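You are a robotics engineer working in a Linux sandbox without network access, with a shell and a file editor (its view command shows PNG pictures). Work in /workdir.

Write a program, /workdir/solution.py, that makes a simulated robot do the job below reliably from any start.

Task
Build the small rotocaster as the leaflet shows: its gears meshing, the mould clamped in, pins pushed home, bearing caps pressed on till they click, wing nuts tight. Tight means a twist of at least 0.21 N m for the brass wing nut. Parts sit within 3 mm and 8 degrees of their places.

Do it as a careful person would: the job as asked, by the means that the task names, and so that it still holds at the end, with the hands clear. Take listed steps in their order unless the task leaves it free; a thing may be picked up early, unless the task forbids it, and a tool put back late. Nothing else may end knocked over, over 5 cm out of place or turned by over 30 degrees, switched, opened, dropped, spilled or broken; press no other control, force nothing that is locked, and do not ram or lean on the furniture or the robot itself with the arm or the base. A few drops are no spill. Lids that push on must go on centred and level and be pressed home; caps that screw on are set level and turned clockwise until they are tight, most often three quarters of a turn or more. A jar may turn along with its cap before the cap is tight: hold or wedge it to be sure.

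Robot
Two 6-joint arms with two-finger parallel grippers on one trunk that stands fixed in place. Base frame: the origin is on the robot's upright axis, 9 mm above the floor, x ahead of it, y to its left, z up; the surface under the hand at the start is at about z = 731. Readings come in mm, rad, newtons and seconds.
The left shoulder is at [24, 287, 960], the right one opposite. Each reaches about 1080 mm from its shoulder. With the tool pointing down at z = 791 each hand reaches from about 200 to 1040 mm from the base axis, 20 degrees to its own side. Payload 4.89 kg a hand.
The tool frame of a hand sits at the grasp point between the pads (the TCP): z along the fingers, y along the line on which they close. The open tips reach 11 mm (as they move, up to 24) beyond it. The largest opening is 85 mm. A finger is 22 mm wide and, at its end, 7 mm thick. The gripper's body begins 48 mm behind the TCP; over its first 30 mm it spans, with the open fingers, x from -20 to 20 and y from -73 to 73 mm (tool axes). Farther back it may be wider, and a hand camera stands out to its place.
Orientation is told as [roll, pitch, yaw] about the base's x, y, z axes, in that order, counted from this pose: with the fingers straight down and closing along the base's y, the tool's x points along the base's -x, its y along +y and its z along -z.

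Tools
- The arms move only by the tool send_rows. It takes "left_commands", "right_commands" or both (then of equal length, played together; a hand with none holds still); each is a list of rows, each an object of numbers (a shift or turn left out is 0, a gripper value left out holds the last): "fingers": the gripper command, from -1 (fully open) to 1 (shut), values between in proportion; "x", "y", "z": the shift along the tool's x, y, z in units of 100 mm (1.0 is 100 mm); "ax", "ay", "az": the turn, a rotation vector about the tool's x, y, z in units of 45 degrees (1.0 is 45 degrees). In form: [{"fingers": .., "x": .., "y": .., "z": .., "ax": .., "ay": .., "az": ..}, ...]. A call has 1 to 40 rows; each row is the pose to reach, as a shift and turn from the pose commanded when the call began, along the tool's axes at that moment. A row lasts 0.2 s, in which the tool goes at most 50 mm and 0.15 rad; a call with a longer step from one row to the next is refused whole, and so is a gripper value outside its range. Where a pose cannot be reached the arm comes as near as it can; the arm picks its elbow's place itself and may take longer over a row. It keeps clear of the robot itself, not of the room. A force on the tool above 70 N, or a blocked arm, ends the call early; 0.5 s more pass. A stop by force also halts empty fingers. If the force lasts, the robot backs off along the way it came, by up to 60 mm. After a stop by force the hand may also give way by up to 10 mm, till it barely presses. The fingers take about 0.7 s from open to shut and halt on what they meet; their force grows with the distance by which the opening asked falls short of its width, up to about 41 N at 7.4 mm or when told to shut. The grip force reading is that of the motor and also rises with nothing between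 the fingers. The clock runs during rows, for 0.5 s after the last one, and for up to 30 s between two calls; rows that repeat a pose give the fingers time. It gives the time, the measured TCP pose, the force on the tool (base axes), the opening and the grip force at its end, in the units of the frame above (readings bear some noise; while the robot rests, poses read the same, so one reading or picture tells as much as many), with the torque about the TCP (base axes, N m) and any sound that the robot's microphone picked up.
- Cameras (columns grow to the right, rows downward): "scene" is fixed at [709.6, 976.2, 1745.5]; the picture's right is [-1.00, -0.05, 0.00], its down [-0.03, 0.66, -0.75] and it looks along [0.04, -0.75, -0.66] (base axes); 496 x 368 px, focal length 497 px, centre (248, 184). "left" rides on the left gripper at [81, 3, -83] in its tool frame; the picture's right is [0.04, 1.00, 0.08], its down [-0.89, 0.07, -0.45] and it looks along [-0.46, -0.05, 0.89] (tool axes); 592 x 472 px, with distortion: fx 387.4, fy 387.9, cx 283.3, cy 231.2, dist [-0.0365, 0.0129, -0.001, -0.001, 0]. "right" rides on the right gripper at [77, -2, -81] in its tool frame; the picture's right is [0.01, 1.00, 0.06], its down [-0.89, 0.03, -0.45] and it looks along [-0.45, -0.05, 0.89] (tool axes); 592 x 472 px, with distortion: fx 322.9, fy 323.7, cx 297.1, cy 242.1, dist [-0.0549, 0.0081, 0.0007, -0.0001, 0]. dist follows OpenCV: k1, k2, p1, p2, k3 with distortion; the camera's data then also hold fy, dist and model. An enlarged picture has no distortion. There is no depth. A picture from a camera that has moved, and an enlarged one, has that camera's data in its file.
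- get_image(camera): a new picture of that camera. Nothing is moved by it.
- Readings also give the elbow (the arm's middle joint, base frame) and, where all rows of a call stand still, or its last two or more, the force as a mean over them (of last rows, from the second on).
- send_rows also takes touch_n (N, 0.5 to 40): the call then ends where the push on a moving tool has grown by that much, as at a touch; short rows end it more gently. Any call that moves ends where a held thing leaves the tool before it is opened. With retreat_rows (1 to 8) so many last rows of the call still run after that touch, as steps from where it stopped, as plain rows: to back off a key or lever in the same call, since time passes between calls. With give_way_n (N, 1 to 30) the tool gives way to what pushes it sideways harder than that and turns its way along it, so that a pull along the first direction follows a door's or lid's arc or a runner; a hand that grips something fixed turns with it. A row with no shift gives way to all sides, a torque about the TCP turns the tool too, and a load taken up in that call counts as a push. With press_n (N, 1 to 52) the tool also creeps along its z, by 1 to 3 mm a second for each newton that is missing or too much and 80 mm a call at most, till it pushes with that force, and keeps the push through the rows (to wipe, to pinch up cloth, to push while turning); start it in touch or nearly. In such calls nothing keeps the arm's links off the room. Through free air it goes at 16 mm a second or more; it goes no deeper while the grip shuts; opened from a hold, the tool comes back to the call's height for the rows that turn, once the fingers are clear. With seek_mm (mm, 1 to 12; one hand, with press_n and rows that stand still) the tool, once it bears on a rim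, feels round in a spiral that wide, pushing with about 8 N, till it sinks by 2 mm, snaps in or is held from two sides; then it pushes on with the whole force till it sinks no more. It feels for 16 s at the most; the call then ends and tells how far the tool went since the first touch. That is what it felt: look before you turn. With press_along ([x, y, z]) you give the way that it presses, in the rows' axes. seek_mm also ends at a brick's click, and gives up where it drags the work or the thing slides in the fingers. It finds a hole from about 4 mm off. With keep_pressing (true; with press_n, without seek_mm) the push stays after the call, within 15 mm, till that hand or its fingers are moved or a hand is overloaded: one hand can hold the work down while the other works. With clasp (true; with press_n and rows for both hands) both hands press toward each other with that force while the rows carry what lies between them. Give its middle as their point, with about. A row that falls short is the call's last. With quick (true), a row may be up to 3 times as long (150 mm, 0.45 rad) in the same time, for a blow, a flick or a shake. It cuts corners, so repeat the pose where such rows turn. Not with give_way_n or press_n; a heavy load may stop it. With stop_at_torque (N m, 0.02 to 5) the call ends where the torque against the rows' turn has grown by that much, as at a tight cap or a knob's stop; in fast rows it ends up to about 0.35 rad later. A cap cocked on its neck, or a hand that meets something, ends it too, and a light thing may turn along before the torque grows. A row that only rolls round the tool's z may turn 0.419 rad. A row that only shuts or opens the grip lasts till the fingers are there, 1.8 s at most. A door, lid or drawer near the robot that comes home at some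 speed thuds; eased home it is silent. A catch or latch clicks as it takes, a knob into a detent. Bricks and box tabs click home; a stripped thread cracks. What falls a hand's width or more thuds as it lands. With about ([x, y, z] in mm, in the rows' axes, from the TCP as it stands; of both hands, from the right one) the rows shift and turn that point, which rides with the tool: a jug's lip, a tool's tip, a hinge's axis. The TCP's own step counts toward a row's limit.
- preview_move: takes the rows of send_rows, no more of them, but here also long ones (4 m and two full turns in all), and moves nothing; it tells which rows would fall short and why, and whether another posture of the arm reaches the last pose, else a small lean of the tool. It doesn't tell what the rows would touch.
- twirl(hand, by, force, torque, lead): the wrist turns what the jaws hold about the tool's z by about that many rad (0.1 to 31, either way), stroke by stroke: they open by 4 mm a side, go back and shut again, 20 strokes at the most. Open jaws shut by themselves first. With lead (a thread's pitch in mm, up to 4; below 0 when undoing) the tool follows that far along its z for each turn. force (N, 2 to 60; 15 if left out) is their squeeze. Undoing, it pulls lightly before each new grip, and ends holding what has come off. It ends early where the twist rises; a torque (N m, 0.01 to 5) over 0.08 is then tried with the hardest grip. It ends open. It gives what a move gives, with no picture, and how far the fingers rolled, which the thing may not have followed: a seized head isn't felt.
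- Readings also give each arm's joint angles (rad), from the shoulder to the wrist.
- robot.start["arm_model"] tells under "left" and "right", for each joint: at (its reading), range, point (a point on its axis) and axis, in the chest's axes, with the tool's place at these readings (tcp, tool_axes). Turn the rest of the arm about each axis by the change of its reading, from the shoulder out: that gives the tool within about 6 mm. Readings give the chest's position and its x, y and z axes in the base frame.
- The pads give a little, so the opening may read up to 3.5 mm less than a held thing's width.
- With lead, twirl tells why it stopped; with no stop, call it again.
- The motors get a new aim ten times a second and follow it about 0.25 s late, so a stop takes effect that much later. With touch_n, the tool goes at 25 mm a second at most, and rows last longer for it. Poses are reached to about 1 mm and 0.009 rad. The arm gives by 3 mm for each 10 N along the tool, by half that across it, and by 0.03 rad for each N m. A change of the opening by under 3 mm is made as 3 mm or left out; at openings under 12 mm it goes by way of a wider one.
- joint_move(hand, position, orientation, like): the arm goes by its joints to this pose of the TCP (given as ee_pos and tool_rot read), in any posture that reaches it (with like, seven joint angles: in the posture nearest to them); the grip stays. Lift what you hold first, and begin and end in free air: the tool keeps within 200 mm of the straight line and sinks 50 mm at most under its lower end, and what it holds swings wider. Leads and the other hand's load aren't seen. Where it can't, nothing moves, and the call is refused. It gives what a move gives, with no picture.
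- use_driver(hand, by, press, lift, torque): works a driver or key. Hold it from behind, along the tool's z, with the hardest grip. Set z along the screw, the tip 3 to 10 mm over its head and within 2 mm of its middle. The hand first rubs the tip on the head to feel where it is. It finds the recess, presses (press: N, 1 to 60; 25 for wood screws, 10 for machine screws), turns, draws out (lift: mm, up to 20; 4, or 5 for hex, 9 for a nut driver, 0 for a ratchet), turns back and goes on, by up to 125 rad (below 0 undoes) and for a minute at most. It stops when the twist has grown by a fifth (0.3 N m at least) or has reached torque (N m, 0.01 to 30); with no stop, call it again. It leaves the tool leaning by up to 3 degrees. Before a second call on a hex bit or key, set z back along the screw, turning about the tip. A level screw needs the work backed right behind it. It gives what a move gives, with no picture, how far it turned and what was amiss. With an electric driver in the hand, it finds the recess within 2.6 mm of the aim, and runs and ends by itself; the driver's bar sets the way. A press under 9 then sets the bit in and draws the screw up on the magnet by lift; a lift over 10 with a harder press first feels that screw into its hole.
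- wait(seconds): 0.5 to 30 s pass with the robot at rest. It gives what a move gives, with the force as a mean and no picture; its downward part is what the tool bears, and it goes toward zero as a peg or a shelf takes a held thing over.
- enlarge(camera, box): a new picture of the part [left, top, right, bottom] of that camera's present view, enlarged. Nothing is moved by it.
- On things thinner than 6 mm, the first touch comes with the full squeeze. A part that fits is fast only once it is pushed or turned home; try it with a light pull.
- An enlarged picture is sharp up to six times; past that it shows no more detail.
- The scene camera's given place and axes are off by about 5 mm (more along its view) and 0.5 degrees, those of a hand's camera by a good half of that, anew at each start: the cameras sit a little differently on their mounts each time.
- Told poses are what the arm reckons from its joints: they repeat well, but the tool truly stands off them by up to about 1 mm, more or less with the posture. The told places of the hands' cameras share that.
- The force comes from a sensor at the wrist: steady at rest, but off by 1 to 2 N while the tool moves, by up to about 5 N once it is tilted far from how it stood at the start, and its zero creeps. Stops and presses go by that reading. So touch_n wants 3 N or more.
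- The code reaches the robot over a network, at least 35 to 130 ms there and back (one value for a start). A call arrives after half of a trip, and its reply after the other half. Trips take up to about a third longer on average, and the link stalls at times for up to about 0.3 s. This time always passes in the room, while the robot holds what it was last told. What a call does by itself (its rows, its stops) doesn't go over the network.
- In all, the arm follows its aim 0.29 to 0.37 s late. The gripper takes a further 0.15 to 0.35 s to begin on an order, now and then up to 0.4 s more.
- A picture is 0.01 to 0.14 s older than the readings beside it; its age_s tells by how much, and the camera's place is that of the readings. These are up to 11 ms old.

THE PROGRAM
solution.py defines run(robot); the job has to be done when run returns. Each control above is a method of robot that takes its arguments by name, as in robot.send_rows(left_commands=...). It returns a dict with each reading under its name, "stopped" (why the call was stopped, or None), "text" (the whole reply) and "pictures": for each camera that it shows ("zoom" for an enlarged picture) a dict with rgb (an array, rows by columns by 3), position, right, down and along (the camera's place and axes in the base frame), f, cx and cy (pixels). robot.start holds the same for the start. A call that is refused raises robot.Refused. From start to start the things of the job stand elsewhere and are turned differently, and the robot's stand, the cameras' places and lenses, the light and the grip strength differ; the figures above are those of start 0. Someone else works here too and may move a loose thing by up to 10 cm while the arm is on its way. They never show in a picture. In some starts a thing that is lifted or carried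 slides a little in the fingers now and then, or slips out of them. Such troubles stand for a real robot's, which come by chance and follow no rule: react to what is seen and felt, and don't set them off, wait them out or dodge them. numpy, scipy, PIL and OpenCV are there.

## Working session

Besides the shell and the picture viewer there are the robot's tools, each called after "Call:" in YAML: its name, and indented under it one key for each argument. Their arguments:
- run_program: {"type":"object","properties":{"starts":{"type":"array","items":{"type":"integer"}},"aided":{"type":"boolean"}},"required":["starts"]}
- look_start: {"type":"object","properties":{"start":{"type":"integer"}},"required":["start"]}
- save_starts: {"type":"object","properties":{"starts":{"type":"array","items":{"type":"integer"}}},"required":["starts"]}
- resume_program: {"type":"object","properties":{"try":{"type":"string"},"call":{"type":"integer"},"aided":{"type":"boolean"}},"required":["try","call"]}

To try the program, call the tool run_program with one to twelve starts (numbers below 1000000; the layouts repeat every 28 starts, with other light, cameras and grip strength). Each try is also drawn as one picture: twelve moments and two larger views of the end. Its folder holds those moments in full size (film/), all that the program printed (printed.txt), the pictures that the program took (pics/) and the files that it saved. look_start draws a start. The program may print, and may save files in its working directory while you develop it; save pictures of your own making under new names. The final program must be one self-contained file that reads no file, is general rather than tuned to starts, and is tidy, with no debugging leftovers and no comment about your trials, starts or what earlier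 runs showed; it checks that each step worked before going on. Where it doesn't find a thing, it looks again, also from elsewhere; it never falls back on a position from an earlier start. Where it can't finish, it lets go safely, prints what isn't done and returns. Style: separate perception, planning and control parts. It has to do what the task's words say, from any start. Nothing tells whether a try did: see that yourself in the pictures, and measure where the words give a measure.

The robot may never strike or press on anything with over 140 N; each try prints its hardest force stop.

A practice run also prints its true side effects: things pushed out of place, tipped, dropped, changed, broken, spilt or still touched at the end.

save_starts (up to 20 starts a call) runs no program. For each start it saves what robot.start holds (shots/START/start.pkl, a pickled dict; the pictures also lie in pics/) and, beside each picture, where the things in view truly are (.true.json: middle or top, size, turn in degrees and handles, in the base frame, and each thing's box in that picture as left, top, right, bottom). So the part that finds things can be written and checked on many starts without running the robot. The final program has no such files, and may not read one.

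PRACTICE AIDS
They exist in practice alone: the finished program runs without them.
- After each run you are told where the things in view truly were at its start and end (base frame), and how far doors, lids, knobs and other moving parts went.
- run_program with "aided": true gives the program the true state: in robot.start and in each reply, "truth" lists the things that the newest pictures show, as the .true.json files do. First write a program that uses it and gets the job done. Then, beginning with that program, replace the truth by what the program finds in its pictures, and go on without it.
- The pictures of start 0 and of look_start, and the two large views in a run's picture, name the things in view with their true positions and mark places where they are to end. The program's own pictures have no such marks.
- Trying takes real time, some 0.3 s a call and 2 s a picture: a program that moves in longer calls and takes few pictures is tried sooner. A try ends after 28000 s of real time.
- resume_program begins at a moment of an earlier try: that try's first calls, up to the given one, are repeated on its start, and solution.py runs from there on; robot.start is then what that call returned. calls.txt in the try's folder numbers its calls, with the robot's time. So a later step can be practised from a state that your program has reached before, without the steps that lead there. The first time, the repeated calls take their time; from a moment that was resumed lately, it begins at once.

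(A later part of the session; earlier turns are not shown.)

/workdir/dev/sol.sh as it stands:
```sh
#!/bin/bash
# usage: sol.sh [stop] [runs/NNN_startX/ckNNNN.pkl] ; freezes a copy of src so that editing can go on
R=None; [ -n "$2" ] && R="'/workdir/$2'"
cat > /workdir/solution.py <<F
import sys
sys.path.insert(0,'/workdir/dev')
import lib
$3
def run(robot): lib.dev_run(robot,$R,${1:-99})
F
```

View /workdir/tmp/a.png

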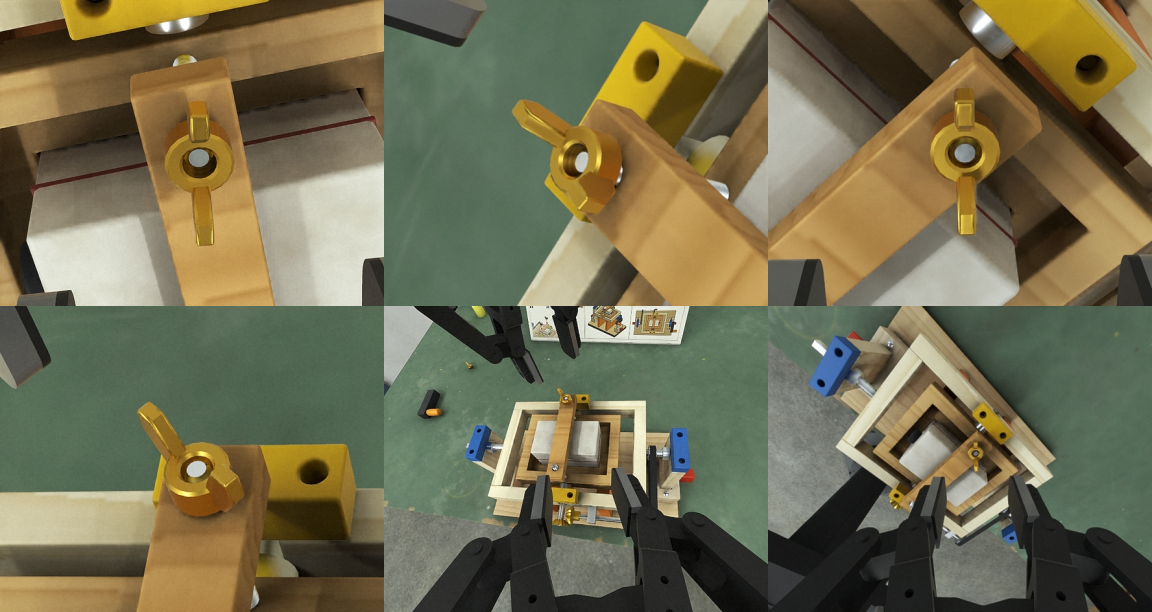

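```bash
cd /workdir; cp -r src tmp/src_049; dev/sol.sh; cat solution.py
```

```text
import sys
sys.path.insert(0,'/workdir/dev')
import lib

def run(robot): lib.dev_run(robot,None,99)
```

Call:
run_program:
  starts: [197,198,199,200,201,202,203,204,205,206,207,217]

```text
start 197: the program ran to its end; ended at 2351 s after 1374 calls; force stops 0; side effects: none; picture: runs/051_start197/film.png
truly, at the start (base frame, mm): caster base middle [860.0, 6.0, 762.0], turned -109.0 degrees; caster upright middle [991.0, -94.0, 796.0], turned -34.0 degrees; locking pin middle [681.0, 153.0, 745.0], turned 68.0 degrees; loading rest middle [799.0, -383.0, 788.0], turned -3.0 degrees; caster upright middle [982.0, -260.0, 796.0], turned -74.0 degrees; locking pin middle [807.0, -254.0, 745.0], turned 20.0 degrees; loading rest middle [922.0, -383.0, 788.0], turned 18.0 degrees; outer frame middle [800.0, 302.0, 753.0], turned 4.0 degrees; inner frame middle [682.0, -244.0, 770.0], turned -19.0 degrees; trial mould middle [735.0, -511.0, 758.0], turned 18.0 degrees; clamp bar middle [689.0, -65.0, 742.0], turned 178.0 degrees; caster crank middle [833.0, 445.0, 747.0], turned 38.0 degrees; long bearing cap middle [723.0, 79.0, 744.0], turned -18.0 degrees; long bearing cap middle [641.0, 165.0, 744.0], turned 145.0 degrees; short bearing cap middle [997.0, 435.0, 744.0], turned 166.0 degrees; short bearing cap middle [641.0, -47.0, 744.0], turned 101.0 degrees
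truly, at the end (base frame, mm): caster base middle [719.0, -76.0, 762.0], turned -95.0 degrees; caster upright middle [707.0, -212.0, 815.0], turned -95.0 degrees; locking pin middle [733.0, 74.0, 774.0], turned 165.0 degrees; loading rest middle [723.0, -28.0, 796.0], turned 85.0 degrees; caster upright middle [731.0, 60.0, 815.0], turned -95.0 degrees; locking pin middle [706.0, -225.0, 774.0], turned 4.0 degrees; loading rest middle [715.0, -123.0, 796.0], turned 85.0 degrees; outer frame middle [708.0, -67.0, 863.0], turned 85.0 degrees; inner frame middle [705.0, -77.0, 881.0], turned 85.0 degrees; trial mould middle [718.0, -74.0, 875.0], turned 85.0 degrees; clamp bar middle [717.0, -78.0, 902.0], turned 84.0 degrees; caster crank middle [761.0, 93.0, 856.0], turned 175.0 degrees; long bearing cap middle [707.0, -212.0, 872.0], turned -95.0 degrees; long bearing cap middle [731.0, 60.0, 872.0], turned 85.0 degrees; short bearing cap middle [651.0, -71.0, 878.0], turned 85.0 degrees; short bearing cap middle [786.0, -83.0, 878.0], turned 85.0 degrees
Once more: the rest has slipped out of the fingers.
Once more: the mould has shifted.
Once more: the wing nut isn't home.
Once more: the wing nut isn't home.
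The rotocaster is built.
calls 1374 t 2350 real 3647 setbacks 4

start 198: the program ran to its end; ended at 2357 s after 1281 calls; force stops 0; side effects: none; picture: runs/051_start198/film.png
truly, at the start (base frame, mm): caster base middle [883.0, 76.0, 762.0], turned -80.0 degrees; caster upright middle [682.0, -454.0, 797.0], turned -111.0 degrees; locking pin middle [741.0, 130.0, 744.0], turned -73.0 degrees; loading rest middle [877.0, -316.0, 789.0], turned 14.0 degrees; caster upright middle [882.0, -155.0, 797.0], turned 162.0 degrees; locking pin middle [679.0, 197.0, 744.0], turned -90.0 degrees; loading rest middle [1029.0, -312.0, 789.0], turned 2.0 degrees; outer frame middle [859.0, 353.0, 752.0], turned 7.0 degrees; inner frame middle [722.0, -300.0, 770.0], turned 13.0 degrees; trial mould middle [760.0, -461.0, 758.0], turned -66.0 degrees; clamp bar middle [674.0, -99.0, 741.0], turned -5.0 degrees; caster crank middle [725.0, 483.0, 746.0], turned 69.0 degrees; long bearing cap middle [647.0, 291.0, 743.0], turned -20.0 degrees; long bearing cap middle [738.0, -43.0, 743.0], turned -120.0 degrees; short bearing cap middle [763.0, 33.0, 743.0], turned 103.0 degrees; short bearing cap middle [831.0, 512.0, 743.0], turned 162.0 degrees
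truly, at the end (base frame, mm): caster base middle [709.0, 60.0, 762.0], turned -87.0 degrees; caster upright middle [700.0, 202.0, 816.0], turned -87.0 degrees; locking pin middle [700.0, 216.0, 774.0], turned 175.0 degrees; loading rest middle [711.0, 11.0, 797.0], turned 93.0 degrees; caster upright middle [716.0, -81.0, 816.0], turned 93.0 degrees; locking pin middle [718.0, -96.0, 774.0], turned 176.0 degrees; loading rest middle [706.0, 109.0, 797.0], turned -87.0 degrees; outer frame middle [696.0, 69.0, 867.0], turned 93.0 degrees; inner frame middle [694.0, 59.0, 885.0], turned 93.0 degrees; trial mould middle [707.0, 64.0, 879.0], turned 94.0 degrees; clamp bar middle [707.0, 60.0, 907.0], turned -87.0 degrees; caster crank middle [727.0, 242.0, 859.0], turned -177.0 degrees; long bearing cap middle [700.0, 202.0, 876.0], turned -86.0 degrees; long bearing cap middle [716.0, -81.0, 876.0], turned 93.0 degrees; short bearing cap middle [638.0, 56.0, 882.0], turned 93.0 degrees; short bearing cap middle [778.0, 64.0, 882.0], turned 93.0 degrees
Once more: the fingers didn't close properly on the long cap.
Once more: the upright has slipped out of the fingers.
Once more: the long cap isn't where it was.
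Once more: the rest has slipped out of the fingers.
Once more: the mould has slipped out of the fingers.
Once more: the wing nut isn't home.
Once more: the wing nut has slipped out of the fingers.
Once more: the wing nut isn't home.
The rotocaster is built.
calls 1281 t 2357 real 3471 setbacks 8

start 199: the program ran to its end; ended at 1889 s after 1128 calls; force stops 0; side effects: none; picture: runs/051_start199/film.png
truly, at the start (base frame, mm): caster base middle [893.0, -45.0, 775.0], turned -97.0 degrees; caster upright middle [843.0, -525.0, 810.0], turned -171.0 degrees; locking pin middle [673.0, 85.0, 758.0], turned -105.0 degrees; loading rest middle [893.0, -437.0, 802.0], turned 0.0 degrees; caster upright middle [1062.0, -408.0, 810.0], turned 126.0 degrees; locking pin middle [683.0, 2.0, 758.0], turned -104.0 degrees; loading rest middle [945.0, -319.0, 802.0], turned -3.0 degrees; outer frame middle [871.0, 263.0, 766.0], turned -5.0 degrees; inner frame middle [782.0, -334.0, 784.0], turned -11.0 degrees; trial mould middle [735.0, -480.0, 772.0], turned -179.0 degrees; clamp bar middle [691.0, -168.0, 755.0], turned -1.0 degrees; caster crank middle [935.0, 398.0, 760.0], turned 66.0 degrees; long bearing cap middle [739.0, -15.0, 757.0], turned 88.0 degrees; long bearing cap middle [723.0, -72.0, 757.0], turned -70.0 degrees; short bearing cap middle [951.0, 487.0, 757.0], turned -138.0 degrees; short bearing cap middle [758.0, 58.0, 757.0], turned -150.0 degrees
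truly, at the end (base frame, mm): caster base middle [761.0, -99.0, 775.0], turned -95.0 degrees; caster upright middle [773.0, 40.0, 829.0], turned -95.0 degrees; locking pin middle [774.0, 54.0, 787.0], turned 3.0 degrees; loading rest middle [766.0, -51.0, 810.0], turned 85.0 degrees; caster upright middle [749.0, -238.0, 829.0], turned 85.0 degrees; locking pin middle [748.0, -253.0, 787.0], turned 2.0 degrees; loading rest middle [757.0, -147.0, 810.0], turned 85.0 degrees; outer frame middle [751.0, -89.0, 879.0], turned 85.0 degrees; inner frame middle [749.0, -99.0, 897.0], turned 85.0 degrees; trial mould middle [762.0, -96.0, 890.0], turned 85.0 degrees; clamp bar middle [761.0, -100.0, 918.0], turned 84.0 degrees; caster crank middle [805.0, 74.0, 871.0], turned 175.0 degrees; long bearing cap middle [749.0, -238.0, 888.0], turned 85.0 degrees; long bearing cap middle [773.0, 40.0, 888.0], turned 85.0 degrees; short bearing cap middle [830.0, -106.0, 894.0], turned -95.0 degrees; short bearing cap middle [692.0, -94.0, 894.0], turned -95.0 degrees
Once more: the mould has slipped out of the fingers.
Once more: the mould has slipped out of the fingers.
Once more: the wing nut isn't home.
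Once more: the wing nut isn't home.
The rotocaster is built.
calls 1128 t 1889 real 3269 setbacks 4

start 200: the program ran to its end; ended at 1632 s after 907 calls; force stops 0; side effects: none; picture: runs/051_start200/film.png
truly, at the start (base frame, mm): caster base middle [881.0, -182.0, 765.0], turned -106.0 degrees; caster upright middle [676.0, -394.0, 800.0], turned 70.0 degrees; locking pin middle [643.0, 13.0, 747.0], turned -101.0 degrees; loading rest middle [775.0, -517.0, 791.0], turned 12.0 degrees; caster upright middle [639.0, -475.0, 800.0], turned 170.0 degrees; locking pin middle [696.0, -14.0, 747.0], turned 70.0 degrees; loading rest middle [901.0, -541.0, 791.0], turned 4.0 degrees; outer frame middle [831.0, 154.0, 755.0], turned -4.0 degrees; inner frame middle [645.0, -652.0, 773.0], turned 175.0 degrees; trial mould middle [1085.0, -447.0, 761.0], turned 32.0 degrees; clamp bar middle [635.0, -305.0, 744.0], turned -21.0 degrees; caster crank middle [781.0, 307.0, 749.0], turned 45.0 degrees; long bearing cap middle [699.0, -93.0, 746.0], turned 100.0 degrees; long bearing cap middle [688.0, -179.0, 746.0], turned 10.0 degrees; short bearing cap middle [654.0, 302.0, 746.0], turned 126.0 degrees; short bearing cap middle [923.0, -434.0, 746.0], turned 1.0 degrees
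truly, at the end (base frame, mm): caster base middle [748.0, -125.0, 765.0], turned -79.0 degrees; caster upright middle [776.0, -264.0, 819.0], turned -79.0 degrees; locking pin middle [717.0, 27.0, 777.0], turned -176.0 degrees; loading rest middle [738.0, -77.0, 800.0], turned 101.0 degrees; caster upright middle [720.0, 13.0, 819.0], turned -79.0 degrees; locking pin middle [779.0, -278.0, 777.0], turned -176.0 degrees; loading rest middle [757.0, -174.0, 800.0], turned 101.0 degrees; outer frame middle [735.0, -118.0, 870.0], turned 101.0 degrees; inner frame middle [736.0, -128.0, 888.0], turned 101.0 degrees; trial mould middle [748.0, -122.0, 881.0], turned 102.0 degrees; clamp bar middle [749.0, -125.0, 910.0], turned -80.0 degrees; caster crank middle [741.0, 57.0, 862.0], turned -169.0 degrees; long bearing cap middle [776.0, -264.0, 879.0], turned 102.0 degrees; long bearing cap middle [720.0, 13.0, 879.0], turned 101.0 degrees; short bearing cap middle [679.0, -139.0, 885.0], turned 102.0 degrees; short bearing cap middle [817.0, -112.0, 885.0], turned 101.0 degrees
Once more: the inner frame has slipped out of the fingers.
Once more: the wing nut isn't home.
Once more: the wing nut isn't home.
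The rotocaster is built.
calls 907 t 1632 real 2124 setbacks 3

start 201: the program ran to its end; ended at 2086 s after 1264 calls; force stops 0; side effects: none; picture: runs/051_start201/film.png
truly, at the start (base frame, mm): caster base middle [873.0, -34.0, 774.0], turned -92.0 degrees; caster upright middle [926.0, -463.0, 808.0], turned 12.0 degrees; locking pin middle [641.0, 154.0, 757.0], turned -86.0 degrees; loading rest middle [848.0, -373.0, 800.0], turned -9.0 degrees; caster upright middle [951.0, -257.0, 808.0], turned -165.0 degrees; locking pin middle [644.0, -5.0, 757.0], turned -82.0 degrees; loading rest middle [898.0, -307.0, 800.0], turned 14.0 degrees; outer frame middle [844.0, 240.0, 765.0], turned 7.0 degrees; inner frame middle [700.0, -340.0, 782.0], turned 164.0 degrees; trial mould middle [758.0, -543.0, 770.0], turned -67.0 degrees; clamp bar middle [741.0, 23.0, 754.0], turned -12.0 degrees; caster crank middle [832.0, 408.0, 759.0], turned 71.0 degrees; long bearing cap middle [659.0, -111.0, 756.0], turned 167.0 degrees; long bearing cap middle [690.0, 376.0, 756.0], turned 122.0 degrees; short bearing cap middle [834.0, -252.0, 756.0], turned -116.0 degrees; short bearing cap middle [999.0, 1.0, 756.0], turned -100.0 degrees
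truly, at the end (base frame, mm): caster base middle [791.0, -49.0, 774.0], turned -87.0 degrees; caster upright middle [800.0, -187.0, 827.0], turned 93.0 degrees; locking pin middle [783.0, 102.0, 786.0], turned 174.0 degrees; loading rest middle [789.0, -2.0, 809.0], turned -87.0 degrees; caster upright middle [783.0, 88.0, 827.0], turned -87.0 degrees; locking pin middle [801.0, -200.0, 786.0], turned 12.0 degrees; loading rest middle [794.0, -97.0, 809.0], turned 93.0 degrees; outer frame middle [780.0, -42.0, 876.0], turned 93.0 degrees; inner frame middle [779.0, -51.0, 894.0], turned 93.0 degrees; trial mould middle [791.0, -47.0, 888.0], turned 93.0 degrees; clamp bar middle [792.0, -52.0, 915.0], turned -87.0 degrees; caster crank middle [809.0, 126.0, 869.0], turned -177.0 degrees; long bearing cap middle [800.0, -187.0, 885.0], turned -87.0 degrees; long bearing cap middle [783.0, 88.0, 885.0], turned 94.0 degrees; short bearing cap middle [723.0, -55.0, 891.0], turned -87.0 degrees; short bearing cap middle [860.0, -46.0, 891.0], turned -87.0 degrees
Once more: the wing nut isn't home.
Once more: the wing nut isn't home.
The rotocaster is built.
calls 1264 t 2086 real 3115 setbacks 2

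start 202: the program ran to its end; ended at 2144 s after 1116 calls; force stops 0; side effects: none; picture: runs/051_start202/film.png
truly, at the start (base frame, mm): caster base middle [871.0, 27.0, 764.0], turned -92.0 degrees; caster upright middle [1003.0, -195.0, 801.0], turned -97.0 degrees; locking pin middle [714.0, 478.0, 745.0], turned 83.0 degrees; loading rest middle [860.0, -310.0, 792.0], turned 4.0 degrees; caster upright middle [890.0, -200.0, 801.0], turned 12.0 degrees; locking pin middle [695.0, 161.0, 745.0], turned 95.0 degrees; loading rest middle [1021.0, -357.0, 792.0], turned 18.0 degrees; outer frame middle [742.0, 319.0, 753.0], turned 2.0 degrees; inner frame middle [705.0, -276.0, 773.0], turned -75.0 degrees; trial mould middle [750.0, -425.0, 759.0], turned 122.0 degrees; clamp bar middle [640.0, -118.0, 742.0], turned 51.0 degrees; caster crank middle [914.0, 486.0, 747.0], turned 61.0 degrees; long bearing cap middle [621.0, 40.0, 744.0], turned 38.0 degrees; long bearing cap middle [629.0, 167.0, 744.0], turned -7.0 degrees; short bearing cap middle [694.0, -39.0, 744.0], turned 21.0 degrees; short bearing cap middle [611.0, 451.0, 744.0], turned -81.0 degrees
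truly, at the end (base frame, mm): caster base middle [705.0, 27.0, 764.0], turned -79.0 degrees; caster upright middle [735.0, -120.0, 822.0], turned -79.0 degrees; locking pin middle [672.0, 189.0, 777.0], turned -177.0 degrees; loading rest middle [716.0, -24.0, 801.0], turned 101.0 degrees; caster upright middle [676.0, 174.0, 822.0], turned 101.0 degrees; locking pin middle [738.0, -135.0, 777.0], turned -176.0 degrees; outer frame middle [692.0, 33.0, 875.0], turned 102.0 degrees; clamp bar middle [706.0, 25.0, 917.0], turned 101.0 degrees; caster crank middle [698.0, 219.0, 866.0], turned -168.0 degrees; long bearing cap middle [676.0, 174.0, 885.0], turned -79.0 degrees; long bearing cap middle [735.0, -120.0, 885.0], turned -79.0 degrees; short bearing cap middle [633.0, 11.0, 891.0], turned -79.0 degrees; short bearing cap middle [779.0, 41.0, 891.0], turned -78.0 degrees; brass wing nut middle [658.0, 15.0, 931.0], turned 87.0 degrees; brass wing nut middle [753.0, 35.0, 932.0], turned 30.0 degrees
Once more: the base has shifted.
Once more: the wing nut isn't home.
Once more: the wing nut isn't home.
The rotocaster is built.
calls 1116 t 2144 real 3386 setbacks 3

start 203: the program ran to its end; ended at 2440 s after 1465 calls; force stops 0; side effects: none; picture: runs/051_start203/film.png
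truly, at the start (base frame, mm): caster base middle [896.0, -66.0, 764.0], turned 94.0 degrees; caster upright middle [626.0, -239.0, 800.0], turned -114.0 degrees; locking pin middle [748.0, 63.0, 746.0], turned -101.0 degrees; loading rest middle [973.0, -387.0, 791.0], turned 21.0 degrees; caster upright middle [961.0, -270.0, 800.0], turned 124.0 degrees; locking pin middle [757.0, -196.0, 746.0], turned -100.0 degrees; loading rest middle [851.0, -372.0, 791.0], turned 13.0 degrees; outer frame middle [840.0, 240.0, 754.0], turned 10.0 degrees; inner frame middle [703.0, -357.0, 772.0], turned 11.0 degrees; trial mould middle [647.0, -578.0, 760.0], turned 102.0 degrees; clamp bar middle [665.0, -145.0, 743.0], turned -44.0 degrees; caster crank middle [839.0, 377.0, 748.0], turned 67.0 degrees; long bearing cap middle [658.0, 275.0, 745.0], turned -4.0 degrees; long bearing cap middle [648.0, 18.0, 745.0], turned -10.0 degrees; short bearing cap middle [709.0, -30.0, 745.0], turned -101.0 degrees; short bearing cap middle [711.0, -227.0, 745.0], turned 73.0 degrees
truly, at the end (base frame, mm): caster base middle [741.0, -53.0, 764.0], turned 79.0 degrees; caster upright middle [768.0, 90.0, 820.0], turned -101.0 degrees; locking pin middle [771.0, 104.0, 776.0], turned -3.0 degrees; loading rest middle [732.0, -103.0, 800.0], turned 79.0 degrees; caster upright middle [714.0, -196.0, 820.0], turned 79.0 degrees; locking pin middle [713.0, -210.0, 776.0], turned -2.0 degrees; loading rest middle [751.0, -4.0, 800.0], turned 79.0 degrees; outer frame middle [731.0, -43.0, 871.0], turned 79.0 degrees; inner frame middle [727.0, -53.0, 890.0], turned 79.0 degrees; trial mould middle [740.0, -51.0, 883.0], turned 79.0 degrees; clamp bar middle [739.0, -56.0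, 912.0], turned 78.0 degrees; caster crank middle [803.0, 121.0, 863.0], turned 170.0 degrees; long bearing cap middle [768.0, 90.0, 881.0], turned -101.0 degrees; long bearing cap middle [714.0, -196.0, 881.0], turned -100.0 degrees; short bearing cap middle [670.0, -41.0, 887.0], turned 79.0 degrees; short bearing cap middle [811.0, -68.0, 886.0], turned -101.0 degrees
Once more: the short cap has slipped out of the fingers.
Once more: the short cap doesn't click.
Once more: the short cap has slipped out of the fingers.
Once more: the short cap doesn't click.
Once more: the mould isn't where it was.
Once more: the right arm was stopped on its way: out of reach.
The rotocaster is built.
calls 1465 t 2440 real 4095 setbacks 6

start 204: the program ran to its end; ended at 1758 s after 978 calls; force stops 0; side effects: none; picture: runs/051_start204/film.png
truly, at the start (base frame, mm): caster base middle [882.0, -81.0, 774.0], turned -93.0 degrees; caster upright middle [885.0, -306.0, 810.0], turned 30.0 degrees; locking pin middle [659.0, 85.0, 756.0], turned -64.0 degrees; loading rest middle [799.0, -391.0, 801.0], turned -13.0 degrees; caster upright middle [1081.0, -391.0, 810.0], turned -145.0 degrees; locking pin middle [734.0, -8.0, 756.0], turned -8.0 degrees; loading rest middle [866.0, -432.0, 801.0], turned -15.0 degrees; outer frame middle [825.0, 227.0, 764.0], turned -4.0 degrees; inner frame middle [680.0, -350.0, 782.0], turned 116.0 degrees; trial mould middle [652.0, -542.0, 770.0], turned 142.0 degrees; clamp bar middle [651.0, -191.0, 753.0], turned 0.0 degrees; caster crank middle [992.0, 395.0, 758.0], turned 15.0 degrees; long bearing cap middle [705.0, 61.0, 755.0], turned 10.0 degrees; long bearing cap middle [647.0, -28.0,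 755.0], turned 158.0 degrees; short bearing cap middle [699.0, -138.0, 755.0], turned -8.0 degrees; brass wing nut middle [807.0, 464.0, 754.0], turned -106.0 degrees
truly, at the end (base frame, mm): caster base middle [723.0, -78.0, 774.0], turned -96.0 degrees; caster upright middle [738.0, 66.0, 829.0], turned 84.0 degrees; locking pin middle [706.0, -237.0, 786.0], turned -178.0 degrees; loading rest middle [717.0, -128.0, 810.0], turned -96.0 degrees; caster upright middle [708.0, -221.0, 829.0], turned -96.0 degrees; locking pin middle [739.0, 81.0, 786.0], turned -14.0 degrees; loading rest middle [728.0, -28.0, 810.0], turned -96.0 degrees; outer frame middle [712.0, -67.0, 881.0], turned 84.0 degrees; inner frame middle [709.0, -77.0, 900.0], turned 84.0 degrees; trial mould middle [723.0, -74.0, 893.0], turned 84.0 degrees; clamp bar middle [723.0, -79.0, 922.0], turned -96.0 degrees; caster crank middle [772.0, 103.0, 873.0], turned 174.0 degrees; long bearing cap middle [738.0, 66.0, 891.0], turned -96.0 degrees; long bearing cap middle [708.0, -221.0, 891.0], turned 84.0 degrees; short bearing cap middle [651.0, -71.0, 896.0], turned -96.0 degrees; short bearing cap middle [794.0, -85.0, 896.0], turned -96.0 degrees
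Once more: the fingers didn't close properly on the pin.
Once more: the wing nut isn't home.
The rotocaster is built.
calls 978 t 1758 real 2337 setbacks 2

start 205: the program ran to its end; ended at 2132 s after 1277 calls; force stops 0; side effects: none; picture: runs/051_start205/film.png
truly, at the start (base frame, mm): caster base middle [913.0, 190.0, 767.0], turned -91.0 degrees; caster upright middle [764.0, -18.0, 803.0], turned 98.0 degrees; locking pin middle [663.0, -9.0, 749.0], turned -80.0 degrees; loading rest middle [836.0, -172.0, 795.0], turned -17.0 degrees; caster upright middle [1003.0, -140.0, 803.0], turned 162.0 degrees; locking pin middle [1004.0, -46.0, 749.0], turned -123.0 degrees; loading rest middle [890.0, -237.0, 795.0], turned -4.0 degrees; outer frame middle [782.0, 471.0, 757.0], turned 1.0 degrees; inner frame middle [694.0, -180.0, 776.0], turned 138.0 degrees; trial mould middle [782.0, -403.0, 763.0], turned 179.0 degrees; clamp bar middle [661.0, 115.0, 746.0], turned -13.0 degrees; caster crank middle [788.0, 620.0, 751.0], turned 98.0 degrees; long bearing cap middle [739.0, 227.0, 748.0], turned 16.0 degrees; long bearing cap middle [683.0, 305.0, 748.0], turned 5.0 degrees; short bearing cap middle [778.0, 305.0, 748.0], turned 108.0 degrees; short bearing cap middle [711.0, 655.0, 748.0], turned 138.0 degrees
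truly, at the end (base frame, mm): caster base middle [732.0, 153.0, 767.0], turned -88.0 degrees; caster upright middle [727.0, 297.0, 823.0], turned 92.0 degrees; locking pin middle [737.0, -6.0, 780.0], turned -5.0 degrees; loading rest middle [730.0, 203.0, 803.0], turned -88.0 degrees; caster upright middle [736.0, 9.0, 823.0], turned -88.0 degrees; locking pin middle [727.0, 312.0, 780.0], turned -6.0 degrees; loading rest middle [733.0, 103.0, 803.0], turned -88.0 degrees; outer frame middle [719.0, 163.0, 875.0], turned 92.0 degrees; inner frame middle [717.0, 153.0, 893.0], turned 92.0 degrees; trial mould middle [731.0, 156.0, 887.0], turned 92.0 degrees; clamp bar middle [731.0, 152.0, 915.0], turned -89.0 degrees; caster crank middle [755.0, 338.0, 867.0], turned -178.0 degrees; long bearing cap middle [736.0, 9.0, 884.0], turned -89.0 degrees; long bearing cap middle [727.0, 297.0, 884.0], turned -88.0 degrees; short bearing cap middle [659.0, 151.0, 890.0], turned 92.0 degrees; short bearing cap middle [803.0, 155.0, 890.0], turned 92.0 degrees
Once more: the short cap has slipped out of the fingers.
Once more: the wing nut isn't home.
Once more: the wing nut isn't home.
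The rotocaster is built.
calls 1277 t 2132 real 3194 setbacks 3

start 206: the program ran to its end; ended at 2150 s after 1152 calls; force stops 0; side effects: none; picture: runs/051_start206/film.png
truly, at the start (base frame, mm): caster base middle [894.0, 28.0, 757.0], turned -83.0 degrees; caster upright middle [971.0, -257.0, 791.0], turned 179.0 degrees; locking pin middle [708.0, -153.0, 740.0], turned 145.0 degrees; loading rest middle [863.0, -384.0, 783.0], turned 10.0 degrees; caster upright middle [675.0, -436.0, 791.0], turned 127.0 degrees; locking pin middle [646.0, 28.0, 740.0], turned -89.0 degrees; loading rest middle [904.0, -310.0, 783.0], turned 37.0 degrees; outer frame middle [746.0, 287.0, 747.0], turned 11.0 degrees; inner frame middle [750.0, -311.0, 765.0], turned -3.0 degrees; trial mould middle [900.0, -568.0, 753.0], turned 23.0 degrees; clamp bar middle [641.0, -111.0, 737.0], turned 15.0 degrees; caster crank middle [679.0, 465.0, 742.0], turned 58.0 degrees; long bearing cap middle [704.0, 77.0, 739.0], turned 78.0 degrees; long bearing cap middle [733.0, -31.0, 739.0], turned 23.0 degrees; short bearing cap middle [609.0, 56.0, 739.0], turned -125.0 degrees; short bearing cap middle [626.0, 397.0, 739.0], turned -97.0 degrees
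truly, at the end (base frame, mm): caster base middle [702.0, 1.0, 757.0], turned -85.0 degrees; caster upright middle [714.0, -138.0, 811.0], turned -85.0 degrees; locking pin middle [690.0, 153.0, 769.0], turned 175.0 degrees; loading rest middle [706.0, -47.0, 792.0], turned 95.0 degrees; caster upright middle [690.0, 139.0, 811.0], turned -85.0 degrees; locking pin middle [716.0, -152.0, 769.0], turned 176.0 degrees; loading rest middle [699.0, 49.0, 792.0], turned 95.0 degrees; outer frame middle [690.0, 10.0, 860.0], turned 95.0 degrees; inner frame middle [688.0, 1.0, 878.0], turned 95.0 degrees; trial mould middle [700.0, 5.0, 872.0], turned 94.0 degrees; clamp bar middle [701.0, 1.0, 900.0], turned -86.0 degrees; caster crank middle [716.0, 180.0, 853.0], turned -175.0 degrees; long bearing cap middle [690.0, 139.0, 869.0], turned 95.0 degrees; long bearing cap middle [714.0, -138.0, 869.0], turned 95.0 degrees; short bearing cap middle [633.0, -4.0, 875.0], turned -85.0 degrees; short bearing cap middle [770.0, 7.0, 875.0], turned -85.0 degrees
Once more: the long cap's seat can't be watched.
Once more: the wing nut has slipped out of the fingers.
Once more: the wing nut isn't home.
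Once more: the wing nut isn't home.
The rotocaster is built.
calls 1152 t 2150 real 3636 setbacks 4

start 207: the program ran to its end; ended at 6277 s after 2810 calls; force stops 0; side effects: none; picture: runs/051_start207/film.png
truly, at the start (base frame, mm): caster base middle [899.0, 139.0, 769.0], turned -91.0 degrees; caster upright middle [737.0, -73.0, 804.0], turned -133.0 degrees; locking pin middle [614.0, 88.0, 751.0], turned -113.0 degrees; loading rest middle [850.0, -224.0, 795.0], turned -7.0 degrees; caster upright middle [857.0, -101.0, 804.0], turned 6.0 degrees; locking pin middle [613.0, 248.0, 751.0], turned 77.0 degrees; loading rest middle [987.0, -234.0, 795.0], turned 6.0 degrees; outer frame middle [770.0, 409.0, 759.0], turned 6.0 degrees; inner frame middle [704.0, -250.0, 777.0], turned 28.0 degrees; trial mould middle [835.0, -396.0, 765.0], turned -167.0 degrees; clamp bar middle [655.0, -5.0, 748.0], turned -44.0 degrees; caster crank middle [816.0, 569.0, 753.0], turned 99.0 degrees; long bearing cap middle [680.0, 96.0, 750.0], turned -12.0 degrees; long bearing cap middle [750.0, 70.0, 750.0], turned -57.0 degrees; short bearing cap middle [984.0, -110.0, 750.0], turned -24.0 degrees; short bearing cap middle [754.0, 208.0, 750.0], turned -175.0 degrees
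truly, at the end (base frame, mm): caster base middle [702.0, 50.0, 769.0], turned -85.0 degrees; caster upright middle [778.0, -301.0, 751.0], turned -180.0 degrees; locking pin middle [610.0, 525.0, 751.0], turned -150.0 degrees; loading rest middle [864.0, -223.0, 795.0], turned 6.0 degrees; caster upright middle [690.0, 189.0, 823.0], turned 96.0 degrees; locking pin middle [810.0, 250.0, 751.0], turned 120.0 degrees; loading rest middle [785.0, -477.0, 795.0], turned -90.0 degrees; outer frame middle [770.0, 409.0, 759.0], turned 6.0 degrees; inner frame middle [960.0, -176.0, 777.0], turned 30.0 degrees; trial mould middle [836.0, -398.0, 765.0], turned -165.0 degrees; clamp bar middle [660.0, -425.0, 748.0], turned -180.0 degrees; caster crank middle [816.0, 569.0, 753.0], turned 99.0 degrees; long bearing cap middle [985.0, 426.0, 750.0], turned 0.0 degrees; long bearing cap middle [910.0, -326.0, 750.0], turned 0.0 degrees; short bearing cap middle [910.0, -24.0, 750.0], turned 90.0 degrees; short bearing cap middle [735.0, 550.0, 750.0], turned -60.0 degrees
Once more: the upright has slipped out of the fingers.
Once more: the short cap has shifted.
Once more: the upright isn't where it was.
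Once more: the upright has slipped out of the fingers.
Once more: the upright has slipped out of the fingers.
Once more: the upright has slipped out of the fingers.
Stopped: the work got no further.
Not done: fit the upright, fit the pin, fit the pin, fit the rest, fit the rest, fit the outer frame, fit the long cap, fit the long cap, fit the inner frame, fit the short cap, fit the short cap, fit the mould, fit the clamp bar, fit the wing nut, fit the wing nut, tighten a wing nut, tighten a wing nut, fit the crank, check the machine.
calls 2810 t 6277 real 6098 setbacks 6

start 217: the program ran to its end; ended at 1892 s after 1051 calls; force stops 0; side effects: none; picture: runs/051_start217/film.png
truly, at the start (base frame, mm): caster base middle [891.0, -147.0, 774.0], turned -97.0 degrees; caster upright middle [744.0, -200.0, 809.0], turned -73.0 degrees; locking pin middle [687.0, 20.0, 757.0], turned -81.0 degrees; loading rest middle [786.0, -427.0, 800.0], turned -4.0 degrees; caster upright middle [691.0, -280.0, 809.0], turned 154.0 degrees; locking pin middle [638.0, -4.0, 757.0], turned -94.0 degrees; loading rest middle [888.0, -411.0, 800.0], turned -2.0 degrees; outer frame middle [806.0, 226.0, 764.0], turned -13.0 degrees; inner frame middle [637.0, -426.0, 782.0], turned -104.0 degrees; trial mould middle [1009.0, -503.0, 770.0], turned -77.0 degrees; clamp bar middle [631.0, -177.0, 754.0], turned 11.0 degrees; caster crank middle [910.0, 339.0, 758.0], turned 49.0 degrees; long bearing cap middle [738.0, -24.0, 756.0], turned 135.0 degrees; long bearing cap middle [625.0, 86.0, 756.0], turned -21.0 degrees; short bearing cap middle [698.0, 101.0, 756.0], turned -32.0 degrees; short bearing cap middle [733.0, -121.0, 756.0], turned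 55.0 degrees
truly, at the end (base frame, mm): caster base middle [806.0, -82.0, 774.0], turned -99.0 degrees; caster upright middle [827.0, 56.0, 828.0], turned 81.0 degrees; locking pin middle [829.0, 70.0, 786.0], turned 163.0 degrees; loading rest middle [813.0, -34.0, 809.0], turned 81.0 degrees; caster upright middle [784.0, -220.0, 828.0], turned -99.0 degrees; locking pin middle [781.0, -234.0, 786.0], turned -2.0 degrees; loading rest middle [798.0, -130.0, 809.0], turned 81.0 degrees; outer frame middle [796.0, -71.0, 878.0], turned 81.0 degrees; inner frame middle [793.0, -81.0, 896.0], turned 81.0 degrees; trial mould middle [806.0, -79.0, 889.0], turned 81.0 degrees; clamp bar middle [806.0, -83.0, 917.0], turned 80.0 degrees; caster crank middle [862.0, 89.0, 870.0], turned 171.0 degrees; long bearing cap middle [784.0, -220.0, 887.0], turned -99.0 degrees; long bearing cap middle [827.0, 56.0, 887.0], turned -99.0 degrees; short bearing cap middle [874.0, -93.0, 893.0], turned -99.0 degrees; short bearing cap middle [737.0, -71.0, 893.0], turned 81.0 degrees
Once more: the mould isn't where it was.
Once more: the wing nut isn't home.
Once more: the wing nut isn't home.
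The rotocaster is built.
calls 1051 t 1892 real 2631 setbacks 3
```

```bash
cd /workdir; grep -E "grip upright|stray upright|SETBACK|wiped" runs/051_start207/log.txt | cut -c1-100 | head -36; grep -A8 '"upright": Kind' src/20*; sed -n '/^class Pinch/,/^class Kind/p' src/20*
```

```text
[40] grip upright right 0.18 1.04 0.2 9.92
[55] grip upright right 0.1 0.13 0.0 10.09
[177] grip upright right 0.7 0.18 0.0 10.03
[199] grip upright right 0.1 0.23 0.0 9.92
[202] SETBACK the upright has slipped out of the fingers
[217] stray upright 0.85 1.71 [1002.   -154.66   16.37] [-0.96  0.29  0.  ] True
[219] SETBACK the short cap has shifted
[238] SETBACK the upright isn't where it was
[252] stray upright 0.87 1.52 [ 999.31 -165.75    8.33] [-1.   -0.01  0.  ] True
[258] wiped [-0.33  3.09 -0.2   0.01 -0.    0.  ] [-1.8  4.5  8.3]
[273] stray upright 0.88 1.52 [1008.63 -182.91    8.36] [-1.   -0.01  0.  ] True
[279] wiped [-0.07  0.93 -0.1   0.   -0.   -0.  ] [-4.9  1.9  8. ]
[294] stray upright 0.89 1.51 [1028.23 -209.26    8.36] [-1.   -0.01  0.  ] True
[300] wiped [ 0.41  2.76 -0.5   0.01 -0.    0.  ] [-3.6  4.3  8.6]
[315] stray upright 0.85 1.51 [1037.02 -238.62    8.09] [1.   0.01 0.  ] True
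[342] stray upright 0.83 1.44 [1036.55 -238.92    8.21] [-1.   -0.01  0.01] True
[348] wiped [-0.65 -1.32 -0.3  -0.   -0.   -0.  ] [-3.3 -3.1  6.7]
[363] stray upright 0.84 1.49 [1035.56 -224.98    8.43] [-1.    0.01  0.  ] True
[370] wiped [0.18 1.95 0.2  0.   0.   0.  ] [-2.1  4.   8.2]
[385] stray upright 0.88 1.51 [1041.55 -261.57    8.32] [-1.   -0.01  0.  ] True
[391] wiped [ 1.04  0.87 -0.2  -0.   -0.01 -0.  ] [2.8 1.  6.9]
[406] stray upright 0.88 1.46 [1006.7 -284.7    8.6] [-1.    0.01  0.  ] True
[412] wiped [ 0.39  2.45 -0.1   0.01  0.    0.  ] [-1.4  3.8  7.2]
[427] stray upright 0.86 1.43 [1009.69 -314.61    8.21] [-1.   -0.01  0.  ] True
[433] wiped [ 0.13 -1.47  0.   -0.01  0.   -0.01] [-1.9 -5.1  8.1]
[448] stray upright 0.84 1.51 [1010.62 -289.08    8.17] [1. 0. 0.] True
[454] wiped [0.1  1.76 0.1  0.01 0.01 0.  ] [-4.8  3.6  8.3]
[469] stray upright 0.88 1.44 [1017.74 -304.84    8.1 ] [-1.    0.01  0.01] True
[495] stray upright 0.85 1.45 [1017.54 -305.01    8.45] [-1. -0.  0.] True
[500] grip upright right 0.1 2.5 1.5 20.4
[520] stray upright 0.87 1.49 [ 766.8  -327.59    8.14] [ 1. -0.  0.] True
[525] grip upright right -0.2 1.6 1.5 20.51
[545] stray upright 0.87 1.39 [ 769.04 -328.51    8.58] [ 1.   -0.01  0.01] True
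[550] grip upright right 0.1 3.06 2.83 10.21
[570] stray upright 0.83 1.48 [ 751.74 -298.58    7.99] [-1.   -0.    0.01] True
[575] grip upright right -0.2 1.29 1.17 10.32
    "upright": Kind(
        2, [box(18, 56, (0, 116), "pine", 1.2), box(18, 11, (105, 116), None, 1.2), rod((-9, 0, 21.6), X, 18, 9)]
        + both_sides(lambda s: [rod((0, 18 * s, 116), Z, 10, 6, "beech", 1.5)]),
        [Pinch((0, 0, 100), Y, 56), Pinch((0, 0, 94), X, 18, 0.2)]
        + both_sides(lambda s: [Pinch((0, 16 * s, 100), X, 18, 0.6)]),
        (HALF_TURN,)),
    "inner frame": Kind(
        1, [box(140, 108, (0, 12), "beech", 0.8), box(88, 52, (6, 12)),
            rod((0, -54, 12), -Y, 28, 8, "steel"), rod((0, 54, 12), Y, 46.5, 8, "steel"),
class Pinch:
    """A place where the pads can hold a part.

    It has a middle, a line of closing, a width, a cost for how poor it is, and the least depth of the tips beyond it.
    """
    point: tuple
    axis: np.ndarray
    width: float
    cost: float = 0.0
    depth: float = -2.5


@dataclass
class Kind:
```

```bash
cd /workdir; ls; ls src dev; wc -l src/*.py; cat dev/sol.sh
```

```text
dev
pics
runs
shots
solution.py
src
start0
tmp
dev:
__pycache__
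build.py
cad0.py
cad1.py
cad2.py
cal1.py
cal2.py
col1.py
col2.py
collect1.py
collect2.py
dbg.py
det1.py
det2.py
ed.py
g1.py
inj.py
ins.py
lg.sh
lib.py
mini.py
mont.py
o1.py
pc.py
plan1.py
qs.py
rv.py
sol.sh
st1.py
survey_sol.py
sv.py
t1.py
t2.py
t3.py
t4.py
top.py
truth.py
vs.py

src:
00_head.py
10_geometry.py
20_kit.py
30_body.py
40_views.py
45_search.py
46_strays.py
48_world.py
50_planning.py
55_grasps.py
57_steps.py
60_control.py
65_looking.py
70_skills.py
80_job.py
    19 src/00_head.py
   301 src/10_geometry.py
   253 src/20_kit.py
    93 src/30_body.py
   234 src/40_views.py
   334 src/45_search.py
   144 src/46_strays.py
   251 src/48_world.py
   161 src/50_planning.py
   435 src/55_grasps.py
   146 src/57_steps.py
   209 src/60_control.py
   111 src/65_looking.py
   353 src/70_skills.py
   125 src/80_job.py
  3169 total
#!/bin/bash
# usage: sol.sh [stop] [runs/NNN_startX/ckNNNN.pkl] ; freezes a copy of src so that editing can go on
R=None; [ -n "$2" ] && R="'/workdir/$2'"
cat > /workdir/solution.py <<F
import sys
sys.path.insert(0,'/workdir/dev')
import lib
$3
def run(robot): lib.dev_run(robot,$R,${1:-99})
F
```

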